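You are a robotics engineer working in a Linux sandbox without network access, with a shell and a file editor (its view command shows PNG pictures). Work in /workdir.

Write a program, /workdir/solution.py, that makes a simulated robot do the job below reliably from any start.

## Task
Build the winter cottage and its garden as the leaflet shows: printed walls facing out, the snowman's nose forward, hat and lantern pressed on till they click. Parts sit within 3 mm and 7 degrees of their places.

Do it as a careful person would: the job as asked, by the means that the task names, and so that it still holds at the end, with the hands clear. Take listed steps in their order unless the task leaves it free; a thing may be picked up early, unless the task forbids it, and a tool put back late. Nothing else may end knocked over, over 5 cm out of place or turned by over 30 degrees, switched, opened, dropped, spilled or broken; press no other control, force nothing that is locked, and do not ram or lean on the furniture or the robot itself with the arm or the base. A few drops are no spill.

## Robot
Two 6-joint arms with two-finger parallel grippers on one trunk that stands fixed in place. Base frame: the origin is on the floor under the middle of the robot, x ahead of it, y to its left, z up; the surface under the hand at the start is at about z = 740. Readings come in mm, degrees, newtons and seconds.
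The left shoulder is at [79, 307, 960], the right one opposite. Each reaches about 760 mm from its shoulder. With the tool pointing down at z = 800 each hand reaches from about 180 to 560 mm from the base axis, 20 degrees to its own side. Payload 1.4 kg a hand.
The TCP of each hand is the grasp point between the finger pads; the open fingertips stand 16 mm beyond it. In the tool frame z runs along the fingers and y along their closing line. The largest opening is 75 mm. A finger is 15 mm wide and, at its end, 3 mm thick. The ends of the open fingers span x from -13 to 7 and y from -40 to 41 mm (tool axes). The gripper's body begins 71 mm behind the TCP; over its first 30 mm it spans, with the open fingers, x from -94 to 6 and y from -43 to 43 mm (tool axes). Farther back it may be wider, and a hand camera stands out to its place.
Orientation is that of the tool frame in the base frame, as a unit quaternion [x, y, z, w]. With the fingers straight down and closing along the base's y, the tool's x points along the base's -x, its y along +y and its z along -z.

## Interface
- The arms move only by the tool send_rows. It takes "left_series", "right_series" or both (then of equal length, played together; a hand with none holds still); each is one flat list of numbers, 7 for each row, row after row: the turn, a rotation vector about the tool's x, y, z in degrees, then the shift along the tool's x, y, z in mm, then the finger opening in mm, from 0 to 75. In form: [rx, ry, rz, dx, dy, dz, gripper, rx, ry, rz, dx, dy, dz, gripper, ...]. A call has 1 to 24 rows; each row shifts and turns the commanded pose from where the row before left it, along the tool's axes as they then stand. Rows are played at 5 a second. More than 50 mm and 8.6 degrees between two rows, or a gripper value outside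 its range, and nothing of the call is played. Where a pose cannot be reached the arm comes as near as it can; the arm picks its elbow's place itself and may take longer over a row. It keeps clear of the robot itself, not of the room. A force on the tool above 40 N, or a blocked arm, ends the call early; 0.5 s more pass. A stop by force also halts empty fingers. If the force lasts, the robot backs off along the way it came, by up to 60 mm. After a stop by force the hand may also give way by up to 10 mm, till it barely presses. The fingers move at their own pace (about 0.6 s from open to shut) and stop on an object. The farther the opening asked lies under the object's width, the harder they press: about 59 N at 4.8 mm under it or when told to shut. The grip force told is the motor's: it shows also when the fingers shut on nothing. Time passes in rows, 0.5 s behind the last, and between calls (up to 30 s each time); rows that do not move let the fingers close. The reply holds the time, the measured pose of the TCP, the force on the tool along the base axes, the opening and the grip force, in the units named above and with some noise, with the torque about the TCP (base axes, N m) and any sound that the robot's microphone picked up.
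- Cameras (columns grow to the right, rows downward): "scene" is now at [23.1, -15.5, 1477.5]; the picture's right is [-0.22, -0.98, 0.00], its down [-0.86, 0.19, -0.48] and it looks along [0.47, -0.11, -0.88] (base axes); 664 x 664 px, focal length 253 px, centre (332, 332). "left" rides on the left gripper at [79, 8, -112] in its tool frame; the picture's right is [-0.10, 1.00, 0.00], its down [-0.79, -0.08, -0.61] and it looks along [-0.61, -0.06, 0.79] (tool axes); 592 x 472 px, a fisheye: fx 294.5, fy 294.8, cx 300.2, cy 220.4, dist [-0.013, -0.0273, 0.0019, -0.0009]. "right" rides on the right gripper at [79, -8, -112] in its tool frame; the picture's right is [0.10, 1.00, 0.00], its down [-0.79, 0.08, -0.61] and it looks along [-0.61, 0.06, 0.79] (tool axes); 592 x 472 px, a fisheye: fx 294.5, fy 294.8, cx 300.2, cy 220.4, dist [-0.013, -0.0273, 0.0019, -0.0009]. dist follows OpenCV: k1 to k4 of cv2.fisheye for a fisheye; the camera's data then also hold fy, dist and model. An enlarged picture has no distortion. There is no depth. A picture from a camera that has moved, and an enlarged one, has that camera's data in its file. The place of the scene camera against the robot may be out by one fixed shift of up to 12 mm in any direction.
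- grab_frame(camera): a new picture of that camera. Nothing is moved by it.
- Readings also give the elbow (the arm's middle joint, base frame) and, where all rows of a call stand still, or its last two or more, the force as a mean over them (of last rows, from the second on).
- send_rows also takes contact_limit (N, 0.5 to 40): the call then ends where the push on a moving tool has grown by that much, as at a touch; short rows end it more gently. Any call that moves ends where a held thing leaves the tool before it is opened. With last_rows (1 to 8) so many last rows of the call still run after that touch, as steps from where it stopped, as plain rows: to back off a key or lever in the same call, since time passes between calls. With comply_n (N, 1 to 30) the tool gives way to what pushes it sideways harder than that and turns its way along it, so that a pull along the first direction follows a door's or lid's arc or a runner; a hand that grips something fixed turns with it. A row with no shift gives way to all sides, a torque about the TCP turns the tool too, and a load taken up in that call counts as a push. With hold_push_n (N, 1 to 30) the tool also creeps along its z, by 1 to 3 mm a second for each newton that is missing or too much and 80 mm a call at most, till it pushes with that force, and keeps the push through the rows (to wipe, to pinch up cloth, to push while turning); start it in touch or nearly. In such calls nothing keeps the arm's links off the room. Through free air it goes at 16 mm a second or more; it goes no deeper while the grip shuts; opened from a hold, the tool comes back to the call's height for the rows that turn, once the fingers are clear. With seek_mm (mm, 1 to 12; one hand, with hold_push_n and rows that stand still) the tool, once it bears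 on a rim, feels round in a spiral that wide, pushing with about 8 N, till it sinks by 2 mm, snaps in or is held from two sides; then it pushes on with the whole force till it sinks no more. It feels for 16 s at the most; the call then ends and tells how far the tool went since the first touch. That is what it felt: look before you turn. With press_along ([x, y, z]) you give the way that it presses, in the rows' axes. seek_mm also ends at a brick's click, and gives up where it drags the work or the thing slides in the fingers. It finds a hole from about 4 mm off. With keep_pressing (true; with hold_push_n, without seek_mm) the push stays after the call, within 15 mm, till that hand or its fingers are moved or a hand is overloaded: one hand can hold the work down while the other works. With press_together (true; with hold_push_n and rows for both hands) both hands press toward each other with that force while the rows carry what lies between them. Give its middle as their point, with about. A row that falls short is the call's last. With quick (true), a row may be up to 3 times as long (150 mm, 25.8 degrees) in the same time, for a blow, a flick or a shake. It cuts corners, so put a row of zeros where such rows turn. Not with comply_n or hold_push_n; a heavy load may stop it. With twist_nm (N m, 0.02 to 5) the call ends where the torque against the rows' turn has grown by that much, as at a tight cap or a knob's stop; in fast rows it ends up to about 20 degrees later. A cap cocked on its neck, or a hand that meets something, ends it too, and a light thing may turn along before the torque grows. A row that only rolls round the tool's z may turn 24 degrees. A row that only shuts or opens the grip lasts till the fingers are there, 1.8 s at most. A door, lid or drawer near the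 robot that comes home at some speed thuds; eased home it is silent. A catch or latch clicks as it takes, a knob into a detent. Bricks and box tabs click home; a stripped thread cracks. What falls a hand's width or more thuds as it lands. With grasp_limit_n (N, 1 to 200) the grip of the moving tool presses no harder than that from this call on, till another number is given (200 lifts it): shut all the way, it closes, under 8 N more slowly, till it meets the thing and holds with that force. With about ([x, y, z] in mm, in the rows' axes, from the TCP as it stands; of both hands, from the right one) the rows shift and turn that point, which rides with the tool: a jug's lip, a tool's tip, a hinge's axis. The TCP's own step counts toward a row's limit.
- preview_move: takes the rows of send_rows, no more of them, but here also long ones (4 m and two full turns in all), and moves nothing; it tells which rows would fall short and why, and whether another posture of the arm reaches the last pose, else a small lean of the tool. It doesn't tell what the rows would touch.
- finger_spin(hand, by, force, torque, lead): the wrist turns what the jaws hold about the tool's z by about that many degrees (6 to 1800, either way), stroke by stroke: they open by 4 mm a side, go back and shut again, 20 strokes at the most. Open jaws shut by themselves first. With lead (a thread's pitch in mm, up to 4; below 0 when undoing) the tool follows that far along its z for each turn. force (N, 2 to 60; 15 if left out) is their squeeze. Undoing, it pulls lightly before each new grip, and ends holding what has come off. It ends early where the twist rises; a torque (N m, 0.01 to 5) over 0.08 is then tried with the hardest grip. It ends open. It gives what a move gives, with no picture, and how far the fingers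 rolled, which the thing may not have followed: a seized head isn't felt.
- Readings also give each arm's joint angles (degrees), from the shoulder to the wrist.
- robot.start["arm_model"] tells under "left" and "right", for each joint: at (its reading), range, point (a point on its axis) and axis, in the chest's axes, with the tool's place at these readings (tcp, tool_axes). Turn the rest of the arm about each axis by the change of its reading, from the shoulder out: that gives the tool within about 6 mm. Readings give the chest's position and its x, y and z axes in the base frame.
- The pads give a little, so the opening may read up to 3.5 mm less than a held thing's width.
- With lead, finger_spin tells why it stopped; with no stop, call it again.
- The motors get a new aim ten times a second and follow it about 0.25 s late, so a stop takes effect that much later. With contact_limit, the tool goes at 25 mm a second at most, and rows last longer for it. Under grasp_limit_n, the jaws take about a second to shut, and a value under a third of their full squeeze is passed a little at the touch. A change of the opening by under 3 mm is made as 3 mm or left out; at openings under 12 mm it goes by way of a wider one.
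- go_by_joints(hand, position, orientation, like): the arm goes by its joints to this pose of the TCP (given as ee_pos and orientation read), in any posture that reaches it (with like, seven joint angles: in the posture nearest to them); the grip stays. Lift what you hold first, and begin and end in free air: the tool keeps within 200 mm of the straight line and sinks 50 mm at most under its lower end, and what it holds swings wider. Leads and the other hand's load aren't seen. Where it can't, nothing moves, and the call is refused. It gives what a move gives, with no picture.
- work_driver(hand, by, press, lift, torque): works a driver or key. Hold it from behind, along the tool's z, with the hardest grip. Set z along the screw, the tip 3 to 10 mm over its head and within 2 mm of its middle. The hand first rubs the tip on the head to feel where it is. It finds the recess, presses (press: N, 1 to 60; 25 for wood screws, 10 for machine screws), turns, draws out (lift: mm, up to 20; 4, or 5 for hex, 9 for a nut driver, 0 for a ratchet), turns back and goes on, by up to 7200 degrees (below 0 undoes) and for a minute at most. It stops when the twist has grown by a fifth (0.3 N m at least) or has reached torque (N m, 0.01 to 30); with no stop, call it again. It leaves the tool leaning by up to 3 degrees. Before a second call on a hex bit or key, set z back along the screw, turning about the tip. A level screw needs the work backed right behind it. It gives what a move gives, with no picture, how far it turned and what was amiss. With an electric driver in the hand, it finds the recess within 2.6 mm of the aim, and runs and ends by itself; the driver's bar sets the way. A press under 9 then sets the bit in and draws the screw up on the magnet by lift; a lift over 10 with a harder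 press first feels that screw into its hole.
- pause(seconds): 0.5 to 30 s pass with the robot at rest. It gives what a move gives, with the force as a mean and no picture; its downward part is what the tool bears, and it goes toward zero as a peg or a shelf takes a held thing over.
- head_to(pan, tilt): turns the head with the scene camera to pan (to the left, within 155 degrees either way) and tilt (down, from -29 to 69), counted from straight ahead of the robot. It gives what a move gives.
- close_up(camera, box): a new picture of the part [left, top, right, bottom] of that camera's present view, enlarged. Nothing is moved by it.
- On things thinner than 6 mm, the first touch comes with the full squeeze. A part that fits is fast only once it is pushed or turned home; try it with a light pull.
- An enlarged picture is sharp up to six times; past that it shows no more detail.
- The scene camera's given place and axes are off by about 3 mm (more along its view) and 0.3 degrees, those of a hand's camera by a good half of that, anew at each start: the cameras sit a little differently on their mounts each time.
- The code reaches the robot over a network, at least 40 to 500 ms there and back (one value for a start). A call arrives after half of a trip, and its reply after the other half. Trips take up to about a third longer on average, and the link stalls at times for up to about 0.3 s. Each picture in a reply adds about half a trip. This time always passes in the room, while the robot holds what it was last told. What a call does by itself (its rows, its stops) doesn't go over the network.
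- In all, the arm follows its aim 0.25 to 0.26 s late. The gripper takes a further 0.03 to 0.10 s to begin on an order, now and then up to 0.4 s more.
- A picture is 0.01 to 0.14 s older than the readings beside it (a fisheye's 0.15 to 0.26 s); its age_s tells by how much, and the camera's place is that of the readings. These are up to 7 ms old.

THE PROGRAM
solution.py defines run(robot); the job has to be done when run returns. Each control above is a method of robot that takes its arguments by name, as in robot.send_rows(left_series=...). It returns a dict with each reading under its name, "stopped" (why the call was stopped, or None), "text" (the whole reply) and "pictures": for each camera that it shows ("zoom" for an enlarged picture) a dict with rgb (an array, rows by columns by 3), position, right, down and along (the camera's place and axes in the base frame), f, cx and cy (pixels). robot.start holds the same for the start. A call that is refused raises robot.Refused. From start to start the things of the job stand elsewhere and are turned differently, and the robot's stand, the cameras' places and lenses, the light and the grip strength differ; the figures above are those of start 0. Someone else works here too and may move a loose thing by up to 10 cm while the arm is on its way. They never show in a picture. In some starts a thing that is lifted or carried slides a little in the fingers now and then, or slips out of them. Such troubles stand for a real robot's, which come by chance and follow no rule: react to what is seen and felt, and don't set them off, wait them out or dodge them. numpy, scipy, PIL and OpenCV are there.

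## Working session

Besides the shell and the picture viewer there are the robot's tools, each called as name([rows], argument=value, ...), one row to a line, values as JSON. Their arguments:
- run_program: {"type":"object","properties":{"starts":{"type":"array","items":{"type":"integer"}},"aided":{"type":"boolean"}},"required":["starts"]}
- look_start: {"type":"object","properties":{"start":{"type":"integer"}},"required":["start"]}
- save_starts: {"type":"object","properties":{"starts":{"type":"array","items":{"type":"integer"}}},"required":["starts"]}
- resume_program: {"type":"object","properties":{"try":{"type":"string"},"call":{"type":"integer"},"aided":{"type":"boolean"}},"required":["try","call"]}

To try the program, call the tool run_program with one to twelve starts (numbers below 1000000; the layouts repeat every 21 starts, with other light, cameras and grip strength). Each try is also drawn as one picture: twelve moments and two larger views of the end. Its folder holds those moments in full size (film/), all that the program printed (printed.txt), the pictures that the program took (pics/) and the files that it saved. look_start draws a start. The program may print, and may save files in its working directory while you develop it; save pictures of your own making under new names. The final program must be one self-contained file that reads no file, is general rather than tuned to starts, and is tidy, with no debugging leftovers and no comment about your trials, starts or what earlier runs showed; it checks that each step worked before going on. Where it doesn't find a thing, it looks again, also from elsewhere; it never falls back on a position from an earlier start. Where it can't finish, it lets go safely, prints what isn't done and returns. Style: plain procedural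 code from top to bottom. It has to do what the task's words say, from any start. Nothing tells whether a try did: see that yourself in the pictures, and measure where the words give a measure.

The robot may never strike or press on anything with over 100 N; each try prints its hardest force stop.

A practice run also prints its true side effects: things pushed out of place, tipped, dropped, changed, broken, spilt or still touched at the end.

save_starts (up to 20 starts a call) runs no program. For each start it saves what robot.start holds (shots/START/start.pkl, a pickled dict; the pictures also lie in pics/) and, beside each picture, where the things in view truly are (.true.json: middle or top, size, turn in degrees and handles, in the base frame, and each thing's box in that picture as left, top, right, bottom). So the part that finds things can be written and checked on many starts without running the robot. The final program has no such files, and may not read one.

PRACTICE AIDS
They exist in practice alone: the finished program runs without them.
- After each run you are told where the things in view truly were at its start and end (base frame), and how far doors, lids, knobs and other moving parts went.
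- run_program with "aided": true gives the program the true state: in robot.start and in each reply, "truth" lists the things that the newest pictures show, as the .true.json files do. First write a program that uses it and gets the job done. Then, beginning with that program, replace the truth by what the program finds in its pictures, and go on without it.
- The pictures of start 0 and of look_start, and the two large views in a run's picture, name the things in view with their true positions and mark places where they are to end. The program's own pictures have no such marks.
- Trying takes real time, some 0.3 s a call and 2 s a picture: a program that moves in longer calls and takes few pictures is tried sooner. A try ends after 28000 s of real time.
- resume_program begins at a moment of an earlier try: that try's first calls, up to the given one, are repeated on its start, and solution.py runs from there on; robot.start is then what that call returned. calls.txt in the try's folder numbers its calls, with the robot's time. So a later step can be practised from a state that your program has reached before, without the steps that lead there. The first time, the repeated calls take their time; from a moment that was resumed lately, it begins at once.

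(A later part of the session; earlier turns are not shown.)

```bash
cd /workdir/dev; sed -n 40,112p arm.py; cat plan.py
```

```text
    return arm["q"] + slack(arm["hand"], arm["q"], arm["way"]) @ arm["errors"][12:]


def tool_pose(arm):
    return stand(arm) @ forward(arm["hand"], link_angles(arm))


def camera_pose(arm):
    return tool_pose(arm) @ shifted(arm["seat"], arm["seat"][:3, 3], arm["errors"][6:12])


def carried(twists, start, end):
    """Twists (columns) about one point, told about another."""
    return np.vstack([twists[:3] + np.cross(twists[3:].T, end - start).T, twists[3:]])


def camera_effects(arm, pivot):
    """The twist of the hand's camera about the pivot, per unit of each unknown."""
    points, axes, T = arm_frames(arm["hand"], link_angles(arm))
    joints = np.radians(np.vstack([np.cross(axes, pivot - points).T, axes.T]))
    return np.hstack([carried(np.eye(6), MIDDLE, pivot),
                      carried(np.kron(np.eye(2), T[:3, :3]), apply(T, arm["seat"][:3, 3]), pivot),
                      joints @ slack(arm["hand"], arm["q"], arm["way"])])


def camera_doubt(arm, pivot):
    effects = camera_effects(arm, pivot)
    return effects @ arm["doubt"] @ effects.T


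def learn_errors(arm, pivot, own, found):
    """Updates an arm's unknowns from a fit of something whose place is known, but for the covariance own."""
    effects = camera_effects(arm, pivot)
    gain = arm["doubt"] @ effects.T @ np.linalg.inv(effects @ arm["doubt"] @ effects.T + own)
    rest = np.eye(len(ERRORS)) - gain @ effects
    doubt = rest @ arm["doubt"] @ rest.T + gain @ (found["cov"] + own) @ gain.T
    arm["errors"], arm["doubt"] = arm["errors"] - gain @ found["twist"], (doubt + doubt.T) / 2


def note_reply(arm, reply):
    """Takes in new readings; the passing errors fade with the way gone."""
    q = best_joints(reply, arm["hand"])
    step = q - arm["q"]
    kept = np.ones(len(ERRORS))
    kept[PASSING] = np.exp(-np.linalg.norm(step) / 60) * np.where(np.abs(step) > 0.1, 0.9, 1)
    arm["errors"] = kept * arm["errors"]
    arm["doubt"] = arm["doubt"] * np.outer(kept, kept) + np.diag((1 - kept ** 2) * ERRORS ** 2)
    arm["q"], arm["width"] = q, reply[arm["hand"] + "_width"]
    arm["snapped"] = arm["snapped"] or "snap" in reply["text"]


# ---------------------------------------------------------------- moving

def sync_command(cell, arm):
    """Sets the arm's command to where the arm stands."""
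    T, arm["aim"] = forward(arm["hand"], arm["q"]), arm["q"]
    note_reply(arm, cell["robot"].go_by_joints(hand=arm["hand"], position=T[:3, 3].tolist(), like=np.insert(arm["q"], 2, 0).tolist(),
                                               orientation=Rotation.from_matrix(T[:3, :3]).as_quat().tolist()))


def send_aims(cell, arm, aims, **options):
    """Sends the motors through these aims, a row or more for each. Returns why it was stopped, or None."""
    hand, rows = arm["hand"], []
    for aim in aims:
        for n in range(1, 60):
            poses = [forward(hand, q) for q in np.linspace(arm["aim"], aim, n + 1)]
            steps = [inv(a) @ b for a, b in zip(poses, poses[1:])]
            steps = np.array([np.hstack([np.degrees(rotvec(step[:3, :3])), step[:3, 3]]) for step in steps])
            if np.linalg.norm(steps[:, :3], axis=1).max() < 8.5 and np.linalg.norm(steps[:, 3:], axis=1).max() < 49:
                break
        rows += [step + [float(arm["opening"])] for step in steps.tolist()]
        arm["aim"] = aim
    for part in np.array_split(np.array(rows), (len(rows) + 23) // 24):


# ---------------------------------------------------------------- choosing grips

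GRIPS = {  # heights on the part where it may be pinched, where along the fingers, its width there, the squeeze (N)
    "tea light": ([13.5], 11, 36, 20), "roof": ([66], 7, 18, 30),
    "window gable": ([55, 68], 4, 3, 40), "door gable": ([55, 68], 4, 3, 40), "side wall": ([42], 4, 3, 40),
    "fence": ([17], 6, 3, 40), "gate post": ([30], 6, 12, 30),
    "green tree": ([33], 13, 29, 15), "teal tree": ([29], 13, 26, 15), "gold tree": ([26], 13, 23, 15),
    "snowman body": ([25.5], 9, 28.6, 25), "lamp post": ([23], 11, 10.4, 30),
    "snowman head": ([8.5], 11.5, 22, 25), "hat": ([9.5], 11.5, 14, 40), "lantern": ([4.5], 12, 15, 40)}
EDGE_GRIPS = {"fence": ([15], 9, 68, 40)}
FLAT = WALLS + ("fence",)
PEG_DEPTH, RECESS_DEPTH = 10.0, 4.0


def likenesses(kind):
    """The turns about its own z that leave a part looking the same."""
    count = 36 if kind in ROUND else {"gate post": 4, "fence": 2, "roof": 2}.get(kind, 1)
    return np.array([pose(turn("z", 360 * k / count)) for k in range(count)])


def hold_of(kind, grip):
    """Where along the fingers a part lies in this grip, its width there, and the squeeze."""
    return (EDGE_GRIPS if kind in EDGE_GRIPS and abs(grip[1, 1]) < 0.5 else GRIPS)[kind][1:]


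def grips_of(cell, kind):
    """The tool poses in which a part may be held, in the part's axes, and how much each is disliked."""
    if kind not in cell["grips"]:
        spins = range(0, 360 // len(likenesses(kind)), 90 if kind == "roof" or kind in EDGE_GRIPS else 180)
        if kind == "snowman head":
            spins = (70, 80, 90, 100, 110, 250, 270, 290)
        poses, costs = [], []
        for spin in spins:
            by_edges = kind in EDGE_GRIPS and spin % 180 != 0
            heights, pad, width, _ = (EDGE_GRIPS if by_edges else GRIPS)[kind]
            solids = hand_shape("right", width + 3)["solids"]
            for lean in range(-75, 76, 5) if kind in FLAT else range(-130, 131, 10 if kind == "snowman head" else 5):
                for height in heights:
                    R = turn("z", spin) @ turn("y", -lean) @ DOWN
                    G = pose(R, (0, 0, height) - pad * R[:, 2])
                    if (distance_to(solids, apply(inv(G), cell["forms"][kind]["skin"][:, :3])) > 0).all():
                        nose = 6 * (R[1, 0] > 0) + 5 * R[0, 0] ** 2 if kind == "snowman head" else 0
                        poses.append(G)
                        costs.append(min((lean / 22) ** 2, 4 + abs(lean) / 22) + 0.3 * heights.index(height) + nose + 6 * by_edges)
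        cell["grips"][kind] = np.array(poses), np.array(costs)
    return cell["grips"][kind]


def grip_costs(cell, kind, T, gap, maps, failed=()):
    """For each hand and grip, the least cost of holding a part that stands at T, and the tool's pose for it.

    gap: by how much the fingers are to open beyond the part; failed: (hand, tool pose) that didn't work there.
    """
    grips = grips_of(cell, kind)[0]
    poses = T @ likenesses(kind) @ grips[:, None]
    widths = np.array([hold_of(kind, grip)[1] for grip in grips])
    costs = np.zeros((2,) + poses.shape[:2])
    for k, hand in enumerate(SIDE):
        for width in set(widths):
            some = poses[widths == width]
            costs[k, widths == width] = pose_costs(cell["arms"][hand], some.reshape(-1, 4, 4), min(width + gap, 75),
                                                   maps).reshape(some.shape[:2])
        for other, tool in failed:
            if other == hand:
                costs[k] += 1 + 5 * np.exp(((poses[..., :3, :3] * tool[:3, :3]).sum((2, 3)) - 3) / 0.3)
    return costs.min(2), poses[np.arange(len(grips)), costs.argmin(2)]


def free_spots(cell, name, count):
    """Places on the table, in reach of both hands where possible, with room all round for a part."""
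    heights = height_map(cell, [name])
    room = cv2.distanceTransform((heights == 0).astype(np.uint8), cv2.DIST_L2, 3)
    points = grid(230, 520, -420, 300, 10, TABLE).reshape(-1, 3)
    room = height_at(room, points) - TABLE - cell["things"][name]["form"]["radius"] * 0.8
    worth = np.where(room > 12, np.minimum(room, 45) - 0.08 * np.hypot(points[:, 0] - 340, points[:, 1]), -np.inf)
    spots = []
    while len(spots) < count and np.isfinite(worth.max()):
        spots.append(points[worth.argmax()])
        worth[np.linalg.norm(points - spots[-1], axis=1) < 70] = -np.inf
    return spots


def stopovers(cell, name):
    """Where a part may be put down for a new grip: (pose, the board that it then stands in)."""
    things = cell["things"]
    form, kind = things[name]["form"], things[name]["kind"]
    if kind in FLAT:
        slots = [(things["base"]["T"] @ pose(turn("z", a), (x, y, 0)), "base") for x, y, a in SLOTS.values()]
        slots += [(things["rack"]["T"] @ pose(None, (x, y, 0)), "rack") for x, y in RACK_SLOTS]
        heights = height_map(cell, [name])
        return [(T @ pose(turn("z", a)), on) for T, on in slots for a in (0, 180)[:2 // len(likenesses(kind))]
                if (height_at(heights, apply(T, grid(-41, 41, -2, 2, 2))) < T[2, 3] + 2).all()]
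    found = []
    for spot in free_spots(cell, name, 4):
        for k, (a, b) in enumerate(RESTS[kind][2]):
            T = at_rest(form, turn("x", a) @ turn("y", b), TABLE)
            T[:2, 3] -= apply(T, form["centre"])[:2]
            yaws = [0] if kind in ROUND and abs(T[2, 2]) > 0.99 else range(0, 360, 30)
            found += [(pose(turn("z", yaw), spot * (1, 1, 0)) @ T, None) for yaw in yaws]
    return found


def plan_move(cell, name, goal):
    """The first leg of the cheapest way to bring a part to its goal, with stopovers if need be, or None."""
    thing = cell["things"][name]
    kind, maps = thing["kind"], room_maps(cell, [name])
    dislike = grips_of(cell, kind)[1]
    take, tools = grip_costs(cell, kind, thing["T"], 11, maps, thing["failed takes"])
    onward = grip_costs(cell, kind, goal, 7, maps, thing["failed puts"])[0] + dislike
    stops, target = [(goal, "goal")], np.zeros(take.shape, int)
    if (take + onward).min() > 16 and np.isfinite(take).any():
        stops += stopovers(cell, name)
        rests = np.array([grip_costs(cell, kind, T, 11, maps)[0] for T, _ in stops[1:]]).reshape((-1,) + take.shape)
        risks = np.array([10 if T[2, 2] > 0.99 else 14 for T, _ in stops[1:]])
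        for _ in range(3 if len(rests) else 0):
            through = rests + dislike + ((rests + onward).min((1, 2)) + risks)[:, None, None]
            target = np.where(through.min(0) < onward, through.argmin(0) + 1, target)
            onward = np.minimum(onward, through.min(0))
    best = np.unravel_index((take + onward).argmin(), take.shape)
    if not np.isfinite((take + onward)[best]):
        return None
    T, on = stops[target[best]]
    return {"hand": list(SIDE)[best[0]], "tool": tools[best], "to": T, "on": on, "cost": (take + onward)[best]}


def plan_drag(cell, board, name, place):
    """How to draw a board nearer by a flat part in it, if a place on it is barely in reach for a part; else None."""
    things = cell["things"]
    kind, now, home = things[name]["kind"], things[board]["T"], things[board].setdefault("home", things[board]["T"])
    members = [other for other, thing in standing(cell).items() if thing["on"] == board]

    def cost_at(T):
        move_board(cell, board, T)
        costs = grip_costs(cell, kind, pose(None, (8, 0, 0)) @ T @ place, 11, room_maps(cell, [name]))[0]
        move_board(cell, board, now)
        return (costs + grips_of(cell, kind)[1]).min()

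    best, least = None, cost_at(now) - 10
    if least < 0:
        return None
    others = widened(height_map(cell, members + [board]), 3)
    boards = widened(height_map(cell, [other for other in things if other == board or other not in BOARDS]), 3)
    for back in (15, 28, 40):
        for angle in (0,) if board == "base" else (0, -10, 10, -20, 20):
            T = pose(None, (-back, 0, 0)) @ home @ pose(turn("z", angle))
            outline = apply(T, things[board]["form"]["skin"][:, :3])
            if (height_at(boards, outline) == TABLE).all():
                cost = cost_at(T) - 8 + 0.02 * back + 0.04 * abs(angle) + 5 * (height_at(others, outline) > TABLE).any()
                best, least = (T, cost) if cost < least else (best, least)
    drags = []
    for handle in [other for other in members if things[other]["kind"] in WALLS and best is not None]:
        costs, tools = grip_costs(cell, things[handle]["kind"], things[handle]["T"], 11, room_maps(cell, [handle]))
        costs = costs + grips_of(cell, things[handle]["kind"])[1]
        costs += [strain(arm, best @ inv(now) @ tools[k]) for k, arm in enumerate(cell["arms"].values())]
        k = np.unravel_index(costs.argmin(), costs.shape)
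        drags.append({"hand": list(SIDE)[k[0]], "tool": tools[k], "to": best, "handle": handle, "cost": costs[k]})
    return min([drag for drag in drags if np.isfinite(drag["cost"])], key=lambda drag: drag["cost"], default=None)


def building_steps():
    """The parts in the leaflet's order: (name, what it sits on, its pose on that)."""
    def slot(name):
        x, y, angle = SLOTS[name]
        return "base", pose(turn("z", angle), (x, y, 0))

    steps = [("tea light", "base", pose(None, RECESS + (-RECESS_DEPTH,))),
             ("door gable",) + slot("door"), ("window gable",) + slot("back"),
             ("side wall 1",) + slot("right"), ("side wall 2",) + slot("left"),
             ("roof", "base", pose(None, RECESS + (49.1,)))]
    steps += [(name, "base", pose(None, HOLES[name] + (-PEG_DEPTH,)))
              for name in ("green tree", "teal tree", "gold tree", "snowman body", "lamp post")]
    steps += [("lantern", "lamp post", pose(None, (0, 0, 64.5))), ("snowman head", "snowman body", pose(None, (0, 0, 39.5))),
              ("hat", "snowman body", pose(None, (0, 0, 56.5)))]
    steps += [("gate post %d" % (k + 1), "base", pose(None, place + (-PEG_DEPTH,))) for k, place in enumerate(GATE)]
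    fences = ("far right", "far left", "front right", "front left")
    return steps + [("fence %d" % (k + 1),) + slot(place) for k, place in enumerate(fences)]
```

```bash
cd /workdir/dev; cat look.py
```

```text
# ---------------------------------------------------------------- looking

def zoom_box(lens, points, least):
    uv = project(lens, points)
    half = np.clip((uv.max(0) - uv.min(0)).max() / 2, least, 200)
    middle = np.clip((uv.max(0) + uv.min(0)) / 2, half, np.array(lens["rgb"].shape[1::-1]) - half)
    return [int(n) for n in np.hstack([middle - half, middle + half])]


def hand_view(cell, arm, points=None):
    """What a hand's camera sees: all of it, or enlarged round these points."""
    hand, T = arm["hand"], camera_pose(arm)
    if points is None:
        picture = cell["robot"].grab_frame(camera=hand)["pictures"][hand]
    else:
        box = zoom_box(dict(arm["lens"], T=T), points, 50)
        picture = cell["robot"].close_up(camera=hand, box=box)["pictures"]["zoom"]
    view = dict(make_view(picture), T=T)
    if "wood" in arm:
        view["wood"] = arm["wood"]
    return view


def hand_screens(cell, arm, with_load=True):
    T = tool_pose(arm)
    screens = [(hand_shape(arm["hand"], arm["width"] + 0.5), T, 1.5)]
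    if arm["holds"] and with_load:
        thing = cell["things"][arm["holds"]]
        screens.append((thing["form"], T @ thing["grip"], 2.0))
    return screens


def around(form, T, margin):
    """Points that span a shape with a margin."""
    low, high = form["corners"].min(0) - margin, form["corners"].max(0) + margin
    return apply(T, box(*np.stack([low, high], 1).ravel()))


def move_board(cell, name, T):
    """Gives a board a new place on the table, and with it all that stands in it."""
    T = pose(turn("z", heading(T)), (T[0, 3], T[1, 3], TABLE + BOARDS[name]))
    change = T @ inv(cell["things"][name]["T"])
    for other, thing in standing(cell).items():
        if other == name or thing["on"] == name:
            thing["T"] = T if other == name else change @ thing["T"]


def board_marks(cell, arm, name):
    """The edges that show where a board is: its own, and those of the parts that wait in the rack or the holder."""
    members = [other for other, thing in standing(cell).items() if other == name or name != "base" and thing["on"] == name]
    screens = screens_of(cell, members, 1.5) + hand_screens(cell, arm)
    back = inv(cell["things"][name]["T"])
    members = [(cell["things"][other]["form"], back @ cell["things"][other]["T"]) for other in members]

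    def marks(view, T):
        placed = [(form, T @ P, -0.2) for form, P in members]
        return np.vstack([visible_marks(form, P, view["T"][:3, 3], screens + placed[:k] + placed[k + 1:])
                          for k, (form, P, _) in enumerate(placed)])
    return marks


def sight_board(cell, arm, views, name, pivot, tries=3):
    """Finds a board in the hand's pictures, and shares what is amiss between the board and the arm's errors.

    The later tries allow for more: that the arm is known less well, and that the board has been shifted.
    """
    board, marks, known = cell["things"][name], board_marks(cell, arm, name), arm["doubt"]
    loose = np.diag((0.12 * ERRORS) ** 2)
    loose[PASSING, PASSING] = 0.28 ** 2 * np.eye(6)
    plans = [(0, 0.25, 0.05), (1, 0.25, 0.05)] if name == "base" else [(0, 1.2, 0.4), (0, 6, 2)]
    for loosened, shift, angle in (plans + [(1, 12, 3)])[:tries]:
        arm["doubt"], own = known + loosened * loose, spread((shift, shift, 0.15), (0.05, 0.05, angle))
        before = camera_doubt(arm, pivot) + own
        found = fit(views, marks, board["T"], pivot, 2 * before)
        trace_board(name, found, arm, views, marks, pivot)
        if found["share"] > 0.55 and found["count"] > 30 and found["surprise"] < 3.2:
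            break
    else:
        arm["doubt"] = known
        return False
    for last in (False, True):
        if last:
            found = fit(views, marks, board["T"], pivot, before, False)
        doubt = arm["doubt"]
        learn_errors(arm, pivot, own, found)
        arm["doubt"] = arm["doubt"] if last else doubt
        move_board(cell, name, shifted(board["T"], pivot, own @ np.linalg.solve(before, found["twist"])))
        for view in views:
            view["T"] = camera_pose(arm)
    return True


def sight_boards(cell, arm, view, pivot):
    """Takes the camera's bearings from the board that a picture shows best."""
    counts = {name: in_picture(view, project(view, board_marks(cell, arm, name)(view, cell["things"][name]["T"])[:, :3])).sum()
              for name in BOARDS if name in cell["things"]}
    name = max(counts, key=lambda name: counts[name] * (3 if name == "base" else 1))
    if counts[name] > 70:
        sight_board(cell, arm, [view], name, pivot, 1)


def sight_thing(cell, arm, view, name, T, doubt):
    """Fits a standing thing to a hand's picture, starting at T."""
    form = cell["things"][name]["form"]
    screens = screens_of(cell, [name]) + hand_screens(cell, arm)
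    found = fit_shape([view], form, T, doubt, screens)
    found["colour"] = colour_match(view, form, found["T"], screens)[0]
    trace(name, found, [view], form, found["T"], screens)
    return found


def sight_part(cell, arm, name):
    """Looks at a part from the hand over it and corrects its place. Tells whether it is about where it was thought."""
    thing, wide = cell["things"][name], hand_view(cell, arm)
    form = thing["form"]
    if thing["on"] in BOARDS:
        if not sight_board(cell, arm, [wide], thing["on"], thing["T"][:3, 3]):
            return False
        T, doubt = thing["T"], spread(0.5, (0.5, 0.5, 0.3) if thing["kind"] in FLAT else 1)
    else:
        sight_boards(cell, arm, wide, thing["T"][:3, 3])
        screens = screens_of(cell, [name]) + hand_screens(cell, arm)
        score, T = match_near(wide, form, [thing["T"]], 9, screens)
        say("near", name, round(score, 2), (T - thing["T"])[:3, 3])
        if score < 0.2:
            return False
        T = match_near(wide, form, [T], 2.4, screens)[1]
        spin = 0.1 if thing["kind"] in ROUND and abs(T[2, 2]) > 0.99 else 6
        doubt = spread((1, 1, 0.2), (0.3, 0.3, spin)) + 0.5 * camera_doubt(arm, apply(T, form["centre"]))
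    found = sight_thing(cell, arm, hand_view(cell, arm, around(form, T, 8)), name, T, doubt)
    if found["share"] < 0.35:
        return False
    thing["T"] = found["T"]
    return True


def sight_load(cell, arm, view):
    """Fits the held part to a picture: where it was gripped, or else where it may have slid to. Tells whether it shows."""
    thing, T = cell["things"][arm["holds"]], tool_pose(arm)
    screens = screens_of(cell) + hand_screens(cell, arm, False)
    pinch = apply(T, (0, 0, hold_of(thing["kind"], thing["grip"])[0]))
    askew = 1.5 if thing["kind"] in BALLS else 0.7
    fits = []
    for shift, angle in (((1, 0.6, 1), (askew, 1.5, askew)), ((4, 0.8, 4), (2 * askew, 8, 2 * askew))):
        found = fit([view], lambda _, now: visible_marks(thing["form"], now, view["T"][:3, 3], screens),
                    T @ thing["gripped"], pinch, spread(shift, angle, T[:3, :3]))
        trace("held " + arm["holds"], found, [view], thing["form"], found["T"], screens)
        fits.append(found)
        if fits[0]["share"] > max(0.55, 0.85 * thing["showed"]) and found["surprise"] < 3:
            break
    slid = fits[-1]["share"] > fits[0]["share"] + 0.08
    found = fits[slid]
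    if found["share"] < 0.35:
        return False
    if slid:
        thing.update(gripped=inv(T) @ found["T"], trim=np.zeros(3), touches=0)
    thing.update(grip=pose(None, thing["trim"]) @ inv(T) @ found["T"], showed=found["share"])
    return True


def scene_views(cell):
    """The table as the head sees it with the arms out of the way: enlarged piece by piece, and whole."""
    for arm in cell["arms"].values():
        park(cell, arm)
    wide = make_view(cell["robot"].grab_frame(camera="scene")["pictures"]["scene"])
    tiles = []
    for x in (580, 310):
        for y in (260, -60, -380):
            box = zoom_box(wide, [(x, y, 750)], 0.25 * wide["f"])
            tiles.append(make_view(cell["robot"].close_up(camera="scene", box=box)["pictures"]["zoom"]))
    views = mosaic(tiles), wide
    for view in views:
        view["T"] = cell["level"] @ view["T"]
    return views


def survey(cell):
    """Finds the boards, the leaflet and the loose parts. The base, level on the table, sets the frame for all."""
    view, wide = scene_views(cell)
    T = find_base(cell, view)
    if T is None:
        return False
    eye = view["T"][:3, 3]
    level = pose(turn("z", heading(T)), eye + (T[:3, 3] - eye) * (TABLE + BOARDS["base"] - eye[2]) / (T[2, 3] - eye[2]))
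    cell["level"] = level @ inv(T)
    view["T"], wide["T"] = cell["level"] @ view["T"], cell["level"] @ wide["T"]
    add_thing(cell, "base", "base", level)
    find_rack(cell, view)
    find_holder(cell, view)
    find_leaflet(cell, wide)
    for name in ("roof", "green tree", "teal tree", "snowman body", "tea light", "gold tree", "snowman head",
                 "lamp post", "lantern", "hat"):
        add_thing(cell, name, name, None)
        score, T, on = find_part(cell, view, name)
        if score > 0.2:
            cell["things"][name].update(T=T, on=on)
    sides = np.hstack([apply(thing["T"], thing["form"]["corners"])[:, 1] for thing in standing(cell).values()])
    cell["band"] = sides.min() - 25, sides.max() + 25
    return True


def calibrate(cell, arm):
    """Looks at the base from several postures, to learn how the arm's links stand off their motors."""
    base = cell["things"]["base"]["T"][:3, 3]
    bearing = np.degrees(np.arctan2(base[1] - 300 * SIDE[arm["hand"]], base[0] - 60))
    used = np.zeros((0, 6))
    poses = np.array([pose(R, base + (0, 0, 10) - far * R @ (-0.3, 0, 0.95) + turn("z", bearing) @ (ahead, aside, 0))
                      for spin in range(-120, 121, 30) for lean in (-15, 0, 15, 30) for roll in (-25, 0, 25)
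                      for R in [turn("z", bearing + spin) @ turn("y", -lean) @ turn("x", roll) @ DOWN]
                      for far in (140, 190) for ahead in (-110, -40, 40) for aside in (-70, 70)])
    maps, joints = room_maps(cell), inverse(arm["hand"], poses) / (15, 15, 20, 20, 20, 45)
    for k in range(5):
        costs = pose_costs(arm, lifted(poses, -30), 75, maps) + strain(arm, lifted(poses, 10))
        worth = -costs if k == 0 else np.linalg.norm(joints[:, None] - used, axis=2).min(1) - 0.25 * costs
        used = np.vstack([used, joints[worth.argmax()]])
        travel(cell, arm, poses[worth.argmax()], 75)
        view = hand_view(cell, arm)
        if sight_board(cell, arm, [view], "base", base) and "wood" not in arm:
            arm["wood"] = wood_colour(view)
    return "wood" in arm
```

```bash
cd /workdir/dev; cat act.py
```

```text
# ---------------------------------------------------------------- taking and setting down

DEPTHS = {"tea light": RECESS_DEPTH, "roof": 6, "snowman head": 24, "hat": 7, "lantern": 5.5}  # how far each goes in
PINNED = ("snowman head", "hat", "lantern")
GUESSES = [(0, 0), (0, 0), (0.9, 0), (-0.9, 0), (0, 0.8), (0, -0.8), (0, 0), (1.7, 0), (-1.7, 0), (0.8, 0.8),
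           (-0.8, -0.8), (0.8, -0.8), (-0.8, 0.8), (0, 0)]
HOVER = 4.0


def load_of(cell, arm):
    return cell["things"][arm["holds"]]


def load_pose(cell, arm):
    return tool_pose(arm) @ load_of(cell, arm)["grip"]


def load_width(cell, arm):
    return hold_of(load_of(cell, arm)["kind"], load_of(cell, arm)["grip"])[1]


def still_holds(cell, arm):
    """Whether the fingers are as far apart as the part is wide; if not, the part counts as lost."""
    if arm["holds"] and arm["width"] < max(0.8, 0.6 * load_width(cell, arm) - 1.5):
        say("LOST", arm["holds"], arm["width"])
        load_of(cell, arm).update(last=load_pose(cell, arm), T=None, on=None)
        arm["holds"] = None
    return arm["holds"] is not None


def roomy_opening(cell, arm, name, tool, width, least):
    """How far the fingers can be opened round a part of this width, with the tool at this pose."""
    maps, openings = room_maps(cell, [name]), np.minimum(width + np.arange(least, 18, 3), 75)
    costs = [pose_costs(arm, tool[None], opening, maps)[0] - 0.1 * opening for opening in openings]
    return float(openings[np.argmin(costs)])


def over_part(thing, tool, gap, least):
    """The tool's pose, lifted till the fingertips clear a part by the gap."""
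    top = apply(thing["T"], thing["form"]["corners"])[:, 2].max()
    return lifted(tool, max(top + gap - apply(tool, (0, 0, 16))[2], least))


def lined_up(kind, grip, planned):
    """A part's pose in the hand once the pads have lined it up; planned is the tool's pose in the part's axes."""
    pinch = np.array([0, 0, hold_of(kind, planned)[0]])
    if kind not in BALLS:
        closing = grip[1, :3] * (1, 1, 0) if kind in ROUND else planned[:3, 1]
        grip = shifted(grip, pinch, np.hstack([0, 0, 0, np.cross(grip[:3, :3] @ closing, (0, 1, 0))]))
    return pose(None, (0, -apply(grip @ planned, pinch)[1], 0)) @ grip


def grasp(cell, name, arm, tool):
    """Looks at a part from above and grips it. Tells whether the hand then holds it."""
    thing = cell["things"][name]
    planned = inv(thing["T"]) @ tool
    pad, width, squeeze = hold_of(thing["kind"], planned)
    opening = roomy_opening(cell, arm, name, tool, width, 11)
    for other in cell["arms"].values():
        if other is not arm:
            park(cell, other)
    travel(cell, arm, over_part(thing, tool, 10, 35), opening)
    if not sight_part(cell, arm, name):
        thing.update(last=thing["T"], T=None)
        return False
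    tool = thing["T"] @ planned
    if not np.isfinite(pose_costs(arm, tool[None], opening - 4, room_maps(cell, [name]))[0]):
        return False
    start = tool_pose(arm)
    high = start[2, 3] - tool[2, 3]
    over = lifted(tool, high - 6)
    follow(cell, arm, np.vstack([between(start, over, eased(0)), between(over, tool, eased(high / 14))]))
    if inch(cell, arm, tool, (0, 0, pad), 1.3, per_degree=0.5) < 3:
        got = set_fingers(cell, arm, 0, grasp_limit_n=squeeze)
        say("gripped", name, got, DEV["last"][arm["hand"] + "_grip_force"])
        if max(0.8, width - 6) < got < width + 3.5:
            grip = lined_up(thing["kind"], inv(tool_pose(arm)) @ thing["T"], planned)
            thing.update(grip=grip, gripped=grip, trim=np.zeros(3), touches=0, showed=0, on=arm["hand"])
            arm["holds"] = name
            return True
        set_fingers(cell, arm, opening)
    say("MISSED", name)
    glide(cell, arm, lifted(tool_pose(arm), high), 10)
    return False


def take(cell, name, arm, tool):
    """Grips a part and lifts it. Tells whether the hand then holds it."""
    if grasp(cell, name, arm, tool):
        glide(cell, arm, lifted(tool_pose(arm), 18), 6)
        return still_holds(cell, arm)
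    cell["things"][name]["failed takes"].append((arm["hand"], tool))
    return False


def nearest_likeness(cell, arm, goal):
    """The goal, turned to where the hand can best set its load down, and the cost of that."""
    thing = load_of(cell, arm)
    goals = goal @ likenesses(thing["kind"])
    costs = pose_costs(arm, goals @ inv(thing["grip"]), min(load_width(cell, arm) + 7, 75), room_maps(cell))
    costs = np.minimum(costs, 50 + strain(arm, goals @ inv(thing["grip"])))
    return goals[costs.argmin()], costs.min()


def clear_rise(cell, form, goal):
    """How far over its goal a part is clear of everything."""
    points = apply(goal, form["skin"][:, :3])
    return (height_at(widened(height_map(cell), 4), points) - points[:, 2]).max()


def learn_touch(cell, arm, high):
    """The held part has landed so many mm too early: it lies lower in the hand, mostly along the line of sight."""
    thing, ray = load_of(cell, arm), load_pose(cell, arm)[:3, 3] - camera_pose(arm)[:3, 3]
    way = 1.7 * ray * ray[2] / (ray @ ray) + (0, 0, 0.16)
    thing["touches"] += 1
    step = -high * tool_pose(arm)[:3, :3].T @ way / (thing["touches"] * way[2] + 0.36)
    thing.update(trim=thing["trim"] + step, grip=pose(None, step) @ thing["grip"])
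    say("touch %.1f trim" % high, thing["trim"].round(1))


def look_at_both(cell, arm, goal, on, closely=True):
    """Finds the goal against the camera and, closely, the held part in the hand. Returns the goal, or None."""
    thing = load_of(cell, arm)
    views = [hand_view(cell, arm)]
    if closely:
        views.append(hand_view(cell, arm, np.vstack([around(thing["form"], T, 4) for T in (goal, load_pose(cell, arm))])))
    if on is None:
        sight_boards(cell, arm, views[0], goal[:3, 3])
    else:
        place = inv(cell["things"][on]["T"]) @ goal
        if not sight_board(cell, arm, views, on if on in BOARDS else "base", goal[:3, 3]):
            return None
        if closely and on not in BOARDS:
            found = sight_thing(cell, arm, views[1], on, cell["things"][on]["T"], spread((0.4, 0.4, 0.1), (0.1, 0.1, 0.01)))
            cell["things"][on]["T"] = found["T"]
        goal = cell["things"][on]["T"] @ place
    if closely:
        sight_load(cell, arm, dict(views[1], T=camera_pose(arm)))
    return goal


def goal_axes(cell, arm, goal):
    """The pose of the part's leading end at its goal, with y along the fingers' closing line and z up."""
    thing = load_of(cell, arm)
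    across = (goal @ inv(thing["grip"]))[:3, 1] * (1, 1, 0)
    if thing["kind"] in FLAT:
        across = goal[:3, 1] * np.copysign(1, across @ goal[:3, 1] + 0.3)
    across /= np.linalg.norm(across)
    end = (0, 0, -PEG_DEPTH if thing["kind"] in FLAT else 0)
    return pose(np.stack([np.cross(across, (0, 0, 1)), across, (0, 0, 1)], 1), apply(goal, end))


def off_goal(cell, arm, goal):
    """How far the held part's leading end is from its goal: along, across, up."""
    axes = goal_axes(cell, arm, goal)
    return (inv(axes) @ load_pose(cell, arm) @ inv(goal) @ axes)[:3, 3]


def tool_for(cell, arm, goal, row):
    """The tool's pose, and the part's leading end in its axes, for a row.

    A row tells that end's place (along, across and up from its goal), and may add the part's tilt and roll.
    """
    axes, row = goal_axes(cell, arm, goal), np.hstack([row, 0, 0])
    tool = inv(axes) @ goal @ inv(load_of(cell, arm)["grip"])
    return axes @ pose(turn("y", row[3]) @ turn("x", row[4]), row[:3]) @ tool, inv(tool)[:3, 3]


def steer(cell, arm, goal, *stops):
    """Moves the held part from stop to stop: (row, steps to take, push in N by then). Returns where it then is."""
    poses, pushes = [tool_pose(arm)], [np.zeros(3)]
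    for row, count, push in stops:
        T, spot = tool_for(cell, arm, goal, row)
        poses += list(between(poses[-1], T, np.arange(1, count + 1) / count, spot))
        pushes += list(np.linspace(pushes[-1], push, count + 1)[1:])
    follow(cell, arm, poses[1:], np.array(pushes[1:]) @ goal_axes(cell, arm, goal)[:3, :3].T, spot)
    off = off_goal(cell, arm, goal)
    say("steer to", np.round(stops[-1][0], 1), "off", off.round(1), DEV["last"][arm["hand"] + "_contact_force"], arm["width"])
    return off


def hover(cell, arm, goal, row):
    """Glides to where the shoulder alone will lower the held part to this row."""
    T, spot = tool_for(cell, arm, goal, row)
    glide(cell, arm, stand(arm) @ forward(arm["hand"], on_arc(arm, joints_for(arm, T), spot, HOVER)), 6)


def dip(cell, arm, goal, row, within):
    """Lines the hovering part up over this row, and lowers it till it lands or is a little past it."""
    T, spot = tool_for(cell, arm, goal, row)
    inch(cell, arm, T, spot, within, HOVER, 0.35 if load_of(cell, arm)["kind"] in FLAT else 0.16)
    q, high = link_angles(arm), off_goal(cell, arm, goal)[2] - row[2] + 2
    play(cell, arm, [on_arc(arm, q, spot, -high * share) for share in (0.2, 0.45, 0.7, 1)],
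         np.outer((0, 0, 0, 0.7), (0, 0, -1)), spot)
    say("dip to", np.round(row, 1), "off", off_goal(cell, arm, goal).round(1))
    return off_goal(cell, arm, goal)


def pass_gables(cell, arm, goal):
    """Lowers a side wall between the gables, one corner first. Tells whether it got between them."""
    for attempt, s in enumerate(slants(cell, arm, goal, [(-3 * s, 0, 60, 6 * s) for s in (1, -1)])[:, 3].tolist() * 3):
        s, back = np.sign(s), 3 + attempt // 2
        hover(cell, arm, goal, (-back * s, 0, 65, 6 * s))
        dip(cell, arm, goal, (-back * s, 0, 65, 6 * s), 1.0)
        off = steer(cell, arm, goal, ((-back * s, 0, 60, 6 * s), 2, (0, 0, 0)), ((0.3 * s, 0, 60, 6 * s), 3, (0.3 * s, 0, 0)),
                    ((0.6 * s, 0, 53, 3.5 * s), 4, (0.3 * s, 0, 0)), ((0, 0, 47, 1.5 * s), 2, (0, 0, -0.5)))
        if off[2] < 52:
            steer(cell, arm, goal, ((0, 0, 22), 5, (0, 0, 0)))
            return True
        steer(cell, arm, goal, ((off[0], off[1], 70, 3 * s), 4, (0, 0, 0)))
    return False


def slants(cell, arm, goal, rows):
    """Those of these rows that leave the hand most room, the best first."""
    tools = np.array([tool_for(cell, arm, goal, row)[0] for row in rows])
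    costs = pose_costs(arm, tools, arm["width"], room_maps(cell))
    order = np.argsort(costs, kind="stable")
    return np.array(rows, float)[order[costs[order] <= costs.min() + 4]]


def first_touch(cell, arm, goal, attempt):
    """The row at which a part is to touch: upright over its goal, or aslant and beside it, to be slid in."""
    kind = load_of(cell, arm)["kind"]
    depth = DEPTHS.get(kind, PEG_DEPTH)
    if kind in FLAT:
        tilt, back = (2, 1.2) if kind == "side wall" else (4, 2.5)
        rows = [(-back * s, -2.2 * side, depth + 0.13 + 0.35 * tilt, tilt * s, -5 * side)
                for s, side in ((1, 1), (-1, -1), (-1, 1), (1, -1))]
    elif kind in PINNED or kind == "roof" or attempt % 3 == 0:
        return np.hstack([GUESSES[attempt if kind in PINNED else attempt // 3], depth, 0, 0])
    else:
        roll = 3.5 if kind == "tea light" else 5
        rows = [(0, -2 * side, depth + 0.9, 0, -roll * side) for side in (1, -1)]
    rows = slants(cell, arm, goal, rows)
    return rows[attempt % len(rows)]


def slide_in(cell, arm, goal, row, depth):
    """Slides a part that stands aslant beside its slot or hole across till it hooks in, then rights it."""
    along, across, rim, tilt, roll = row
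    s, side = np.sign(tilt), -np.sign(across)
    return steer(cell, arm, goal, ((along, 1.5 * side, rim - 2, tilt, roll), 5, (0, 2.2 * side, -1.2)),
                 ((along, 0.3 * side, rim - 3.5, tilt, roll), 2, (0, 0.7 * side, -1.5)),
                 ((s, 0, rim - 3.5, tilt, roll / 2), 3, (1.5 * s, 0, -1.2)),
                 ((s, 0, depth - 5), 3, (s, 0, -1.2)), ((0, 0, depth - 6), 2, (0, 0, -1.5)))


def seat(cell, arm, goal, off):
    """Lowers a part that has gone in to the bottom, with a wiggle where it sticks. Returns its height then."""
    while off[2] > 9:
        before, off = off[2], steer(cell, arm, goal, ((0, 0, off[2] - 7), 3, (0, 0, -0.5)))
        if off[2] > before - 2:
            break
    off = steer(cell, arm, goal, ((off[0] / 2, off[1] / 2, -2), 3, (0, 0, -2)), ((off[0] / 2, off[1] / 2, -2), 1, (0, 0, -3)))
    if off[2] > 1.5 and load_of(cell, arm)["kind"] not in ("hat", "lantern"):
        ways = [(1, 0), (0, 1), (-1, 0), (0, -1), (0.5, 0), (0, 0)]
        off = steer(cell, arm, goal, *[((x, y, -2, x, y), 2, (1.5 * x, 1.5 * y, -3.5)) for x, y in ways])
    return off[2]


def press_home(cell, arm, goal):
    """Presses the held part straight down, harder and harder, till it clicks. Tells whether it did."""
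    for force in (12, 19, 25, 31):
        if not arm["snapped"]:
            x, y, _ = off_goal(cell, arm, goal)
            steer(cell, arm, goal, *[((x, y, -1), count, (0, 0, -push)) for count, push in ((7, force), (2, force), (4, 1))])
    return arm["snapped"]


def insert(cell, arm, goal, on):
    """Works the held part into its goal. Returns the goal as last seen if the part went in, else None."""
    kind = load_of(cell, arm)["kind"]
    depth = DEPTHS.get(kind, PEG_DEPTH)
    if kind == "side wall" and clear_rise(cell, cell["forms"][kind], goal) > 40 and not pass_gables(cell, arm, goal):
        return None
    arm["snapped"] = False
    for attempt in range(len(GUESSES)):
        row = first_touch(cell, arm, goal, attempt)
        hover(cell, arm, goal, row)
        goal = look_at_both(cell, arm, goal, on, attempt > 0 or kind in PINNED)
        if goal is None or not still_holds(cell, arm):
            return None
        off = dip(cell, arm, goal, row, 1.0 if row[4] else 0.5)
        if row[4]:
            learn_touch(cell, arm, np.clip(off[2] - row[2], -2.5, 4))
            if abs(off[2] - row[2]) > 1.5 and attempt == 0:
                hover(cell, arm, goal, row)
                dip(cell, arm, goal, row, 1.0)
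            off = slide_in(cell, arm, goal, row, depth)
        else:
            off = steer(cell, arm, goal, ((off[0], off[1], depth - 6), 3, (0, 0, -1)))
        if off[2] < depth - 2.6:
            high = seat(cell, arm, goal, off)
            if press_home(cell, arm, goal) if kind in ("hat", "lantern") else high < min(3, 0.45 * depth):
                say("IN", arm["holds"], "attempt", attempt, "high %.1f" % off_goal(cell, arm, goal)[2])
                return goal
        elif not row[4] and abs(off[2] - depth) < 4:
            learn_touch(cell, arm, off[2] - depth + 0.4)
        off = off_goal(cell, arm, goal)
        steer(cell, arm, goal, ((off[0], off[1], depth + 6), 2 + int(abs(depth + 6 - off[2]) / 4), (0, 0, 0)))
        if not still_holds(cell, arm):
            return None
    return None


def let_go(cell, arm, T, on):
    """Opens the fingers round the part, which now stands at T, and lifts them clear of it."""
    name, thing = arm["holds"], load_of(cell, arm)
    play(cell, arm, [link_angles(arm)] * 2, np.outer((1, 0), (0, 0, -1)))
    set_fingers(cell, arm, roomy_opening(cell, arm, name, tool_pose(arm), load_width(cell, arm), 8))
    thing.update(T=T, on=on, **{"failed takes": []})
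    arm["holds"] = None
    glide(cell, arm, over_part(thing, tool_pose(arm), 8, 25), 12)


def put(cell, arm, goal, on):
    """Carries the held part to its goal on a board, a pin or the table, and leaves it there. Tells whether it sits."""
    name, thing = arm["holds"], load_of(cell, arm)
    turned = nearest_likeness(cell, arm, goal)[0]
    likeness_back = inv(turned) @ goal
    travel(cell, arm, lifted(turned, clear_rise(cell, thing["form"], turned) + 11) @ inv(thing["grip"]))
    seen = look_at_both(cell, arm, turned, on) if still_holds(cell, arm) else None
    if seen is not None and on is None:
        hover(cell, arm, seen, (0, 0, 1))
        steer(cell, arm, seen, ((0, 0, -2), 4, (0, 0, -0.5)))
    elif seen is not None:
        seen = insert(cell, arm, seen, on)
    if seen is None:
        say("GAVE UP", name)
        thing["failed puts"] += [(arm["hand"], turned @ inv(thing["grip"]))] * (arm["holds"] is not None)
        return False
    goal = seen @ likeness_back
    let_go(cell, arm, goal, on if on in BOARDS or on is None else "base")
    found = sight_thing(cell, arm, hand_view(cell, arm, around(thing["form"], goal, 10)), name, goal,
                        spread((0.6, 0.6, 3), (1.5, 1.5, 4 if name == "snowman head" else 0.5)))
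    return True


def set_aside(cell, arm):
    """Puts the held part down wherever the hand can."""
    name = arm["holds"]
    stops = stopovers(cell, name)
    costs = [nearest_likeness(cell, arm, T)[1] + 4 * (T[2, 2] < 0.99) for T, _ in stops]
    for k in np.argsort(costs)[:3]:
        if arm["holds"] and costs[k] < 50:
            put(cell, arm, *stops[k])
    for spot in free_spots(cell, name, 1) if arm["holds"] else ():
        T = at_rest(load_of(cell, arm)["form"], load_pose(cell, arm)[:3, :3], TABLE + 1)
        T[:2, 3] = spot[:2]
        travel(cell, arm, T @ inv(load_of(cell, arm)["grip"]))
        let_go(cell, arm, T, None)
        cell["things"][name].update(last=T, T=None)


def draw_near(cell, board, name, place):
    """Draws a board nearer by a wall that stands in it, if a place on it is barely in reach for a part."""
    drag = plan_drag(cell, board, name, place)
    if drag is None:
        return
    say("DRAG", board, drag["handle"], drag["hand"], (drag["to"] - cell["things"][board]["T"])[:2, 3], heading(drag["to"]))
    arm = cell["arms"][drag["hand"]]
    if grasp(cell, drag["handle"], arm, drag["tool"]):
        start, T = tool_pose(arm), cell["things"][board]["T"]
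        slot = inv(T) @ load_of(cell, arm)["T"]
        poses = between(start, drag["to"] @ inv(T) @ start, eased(10))
        way = (poses[-1] - start)[:3, 3]
        pull = (5 if board == "base" else 2) * way / np.linalg.norm(way)
        follow(cell, arm, poses, np.outer(np.minimum(np.arange(len(poses)) / 4, 1), pull))
        move_board(cell, board, tool_pose(arm) @ inv(start) @ T)
        let_go(cell, arm, cell["things"][board]["T"] @ slot, board)
        if not sight_board(cell, arm, [hand_view(cell, arm)], board, cell["things"][board]["T"][:3, 3]):
            search(cell, board)
        say("dragged", cell["things"][board]["T"][:2, 3], heading(cell["things"][board]["T"]))


def install(cell, name, on, place):
    """Brings a part to its place, by way of stopovers where need be. Tells whether it sits there."""
    things = cell["things"]
    thing = things[name]
    for _ in range(10):
        if thing["T"] is None and not search(cell, name):
            return False
        if thing["kind"] in WALLS:
            draw_near(cell, on, name, place)
            if thing["on"] == "rack" and thing["T"] is not None:
                draw_near(cell, "rack", name, inv(things["rack"]["T"]) @ thing["T"])
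        move = None if thing["T"] is None else plan_move(cell, name, things[on]["T"] @ place)
        if move is None:
            say("NO PLAN", name)
            return False
        say("plan", name, move["hand"], move["on"], round(move["cost"], 1), inverse(move["hand"], move["tool"]).round())
        arm, final = cell["arms"][move["hand"]], move["on"] == "goal"
        if take(cell, name, arm, move["tool"]):
            if put(cell, arm, *((things[on]["T"] @ place, on) if final else (move["to"], move["on"]))) and final:
                return True
            if arm["holds"]:
                set_aside(cell, arm)
    return False


def search(cell, name):
    """Looks for a part whose place isn't known."""
    thing = cell["things"][name]
    if name in BOARDS:
        return False
    view, _ = scene_views(cell)
    score, T, on = find_part(cell, view, name)
    say("search", name, score, T if T is None else T[:3, 3], on)
    if score > 0.2:
        thing.update(T=T, on=on)
    return score > 0.2


def begin(robot):
    cell = {"robot": robot, "forms": kit_shapes(), "things": {}, "grips": {}, "level": np.eye(4),
            "arms": {hand: new_arm(robot.start, hand) for hand in SIDE}}
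    for arm in cell["arms"].values():
        sync_command(cell, arm)
    robot.head_to(pan=0, tilt=60)
    return cell
```

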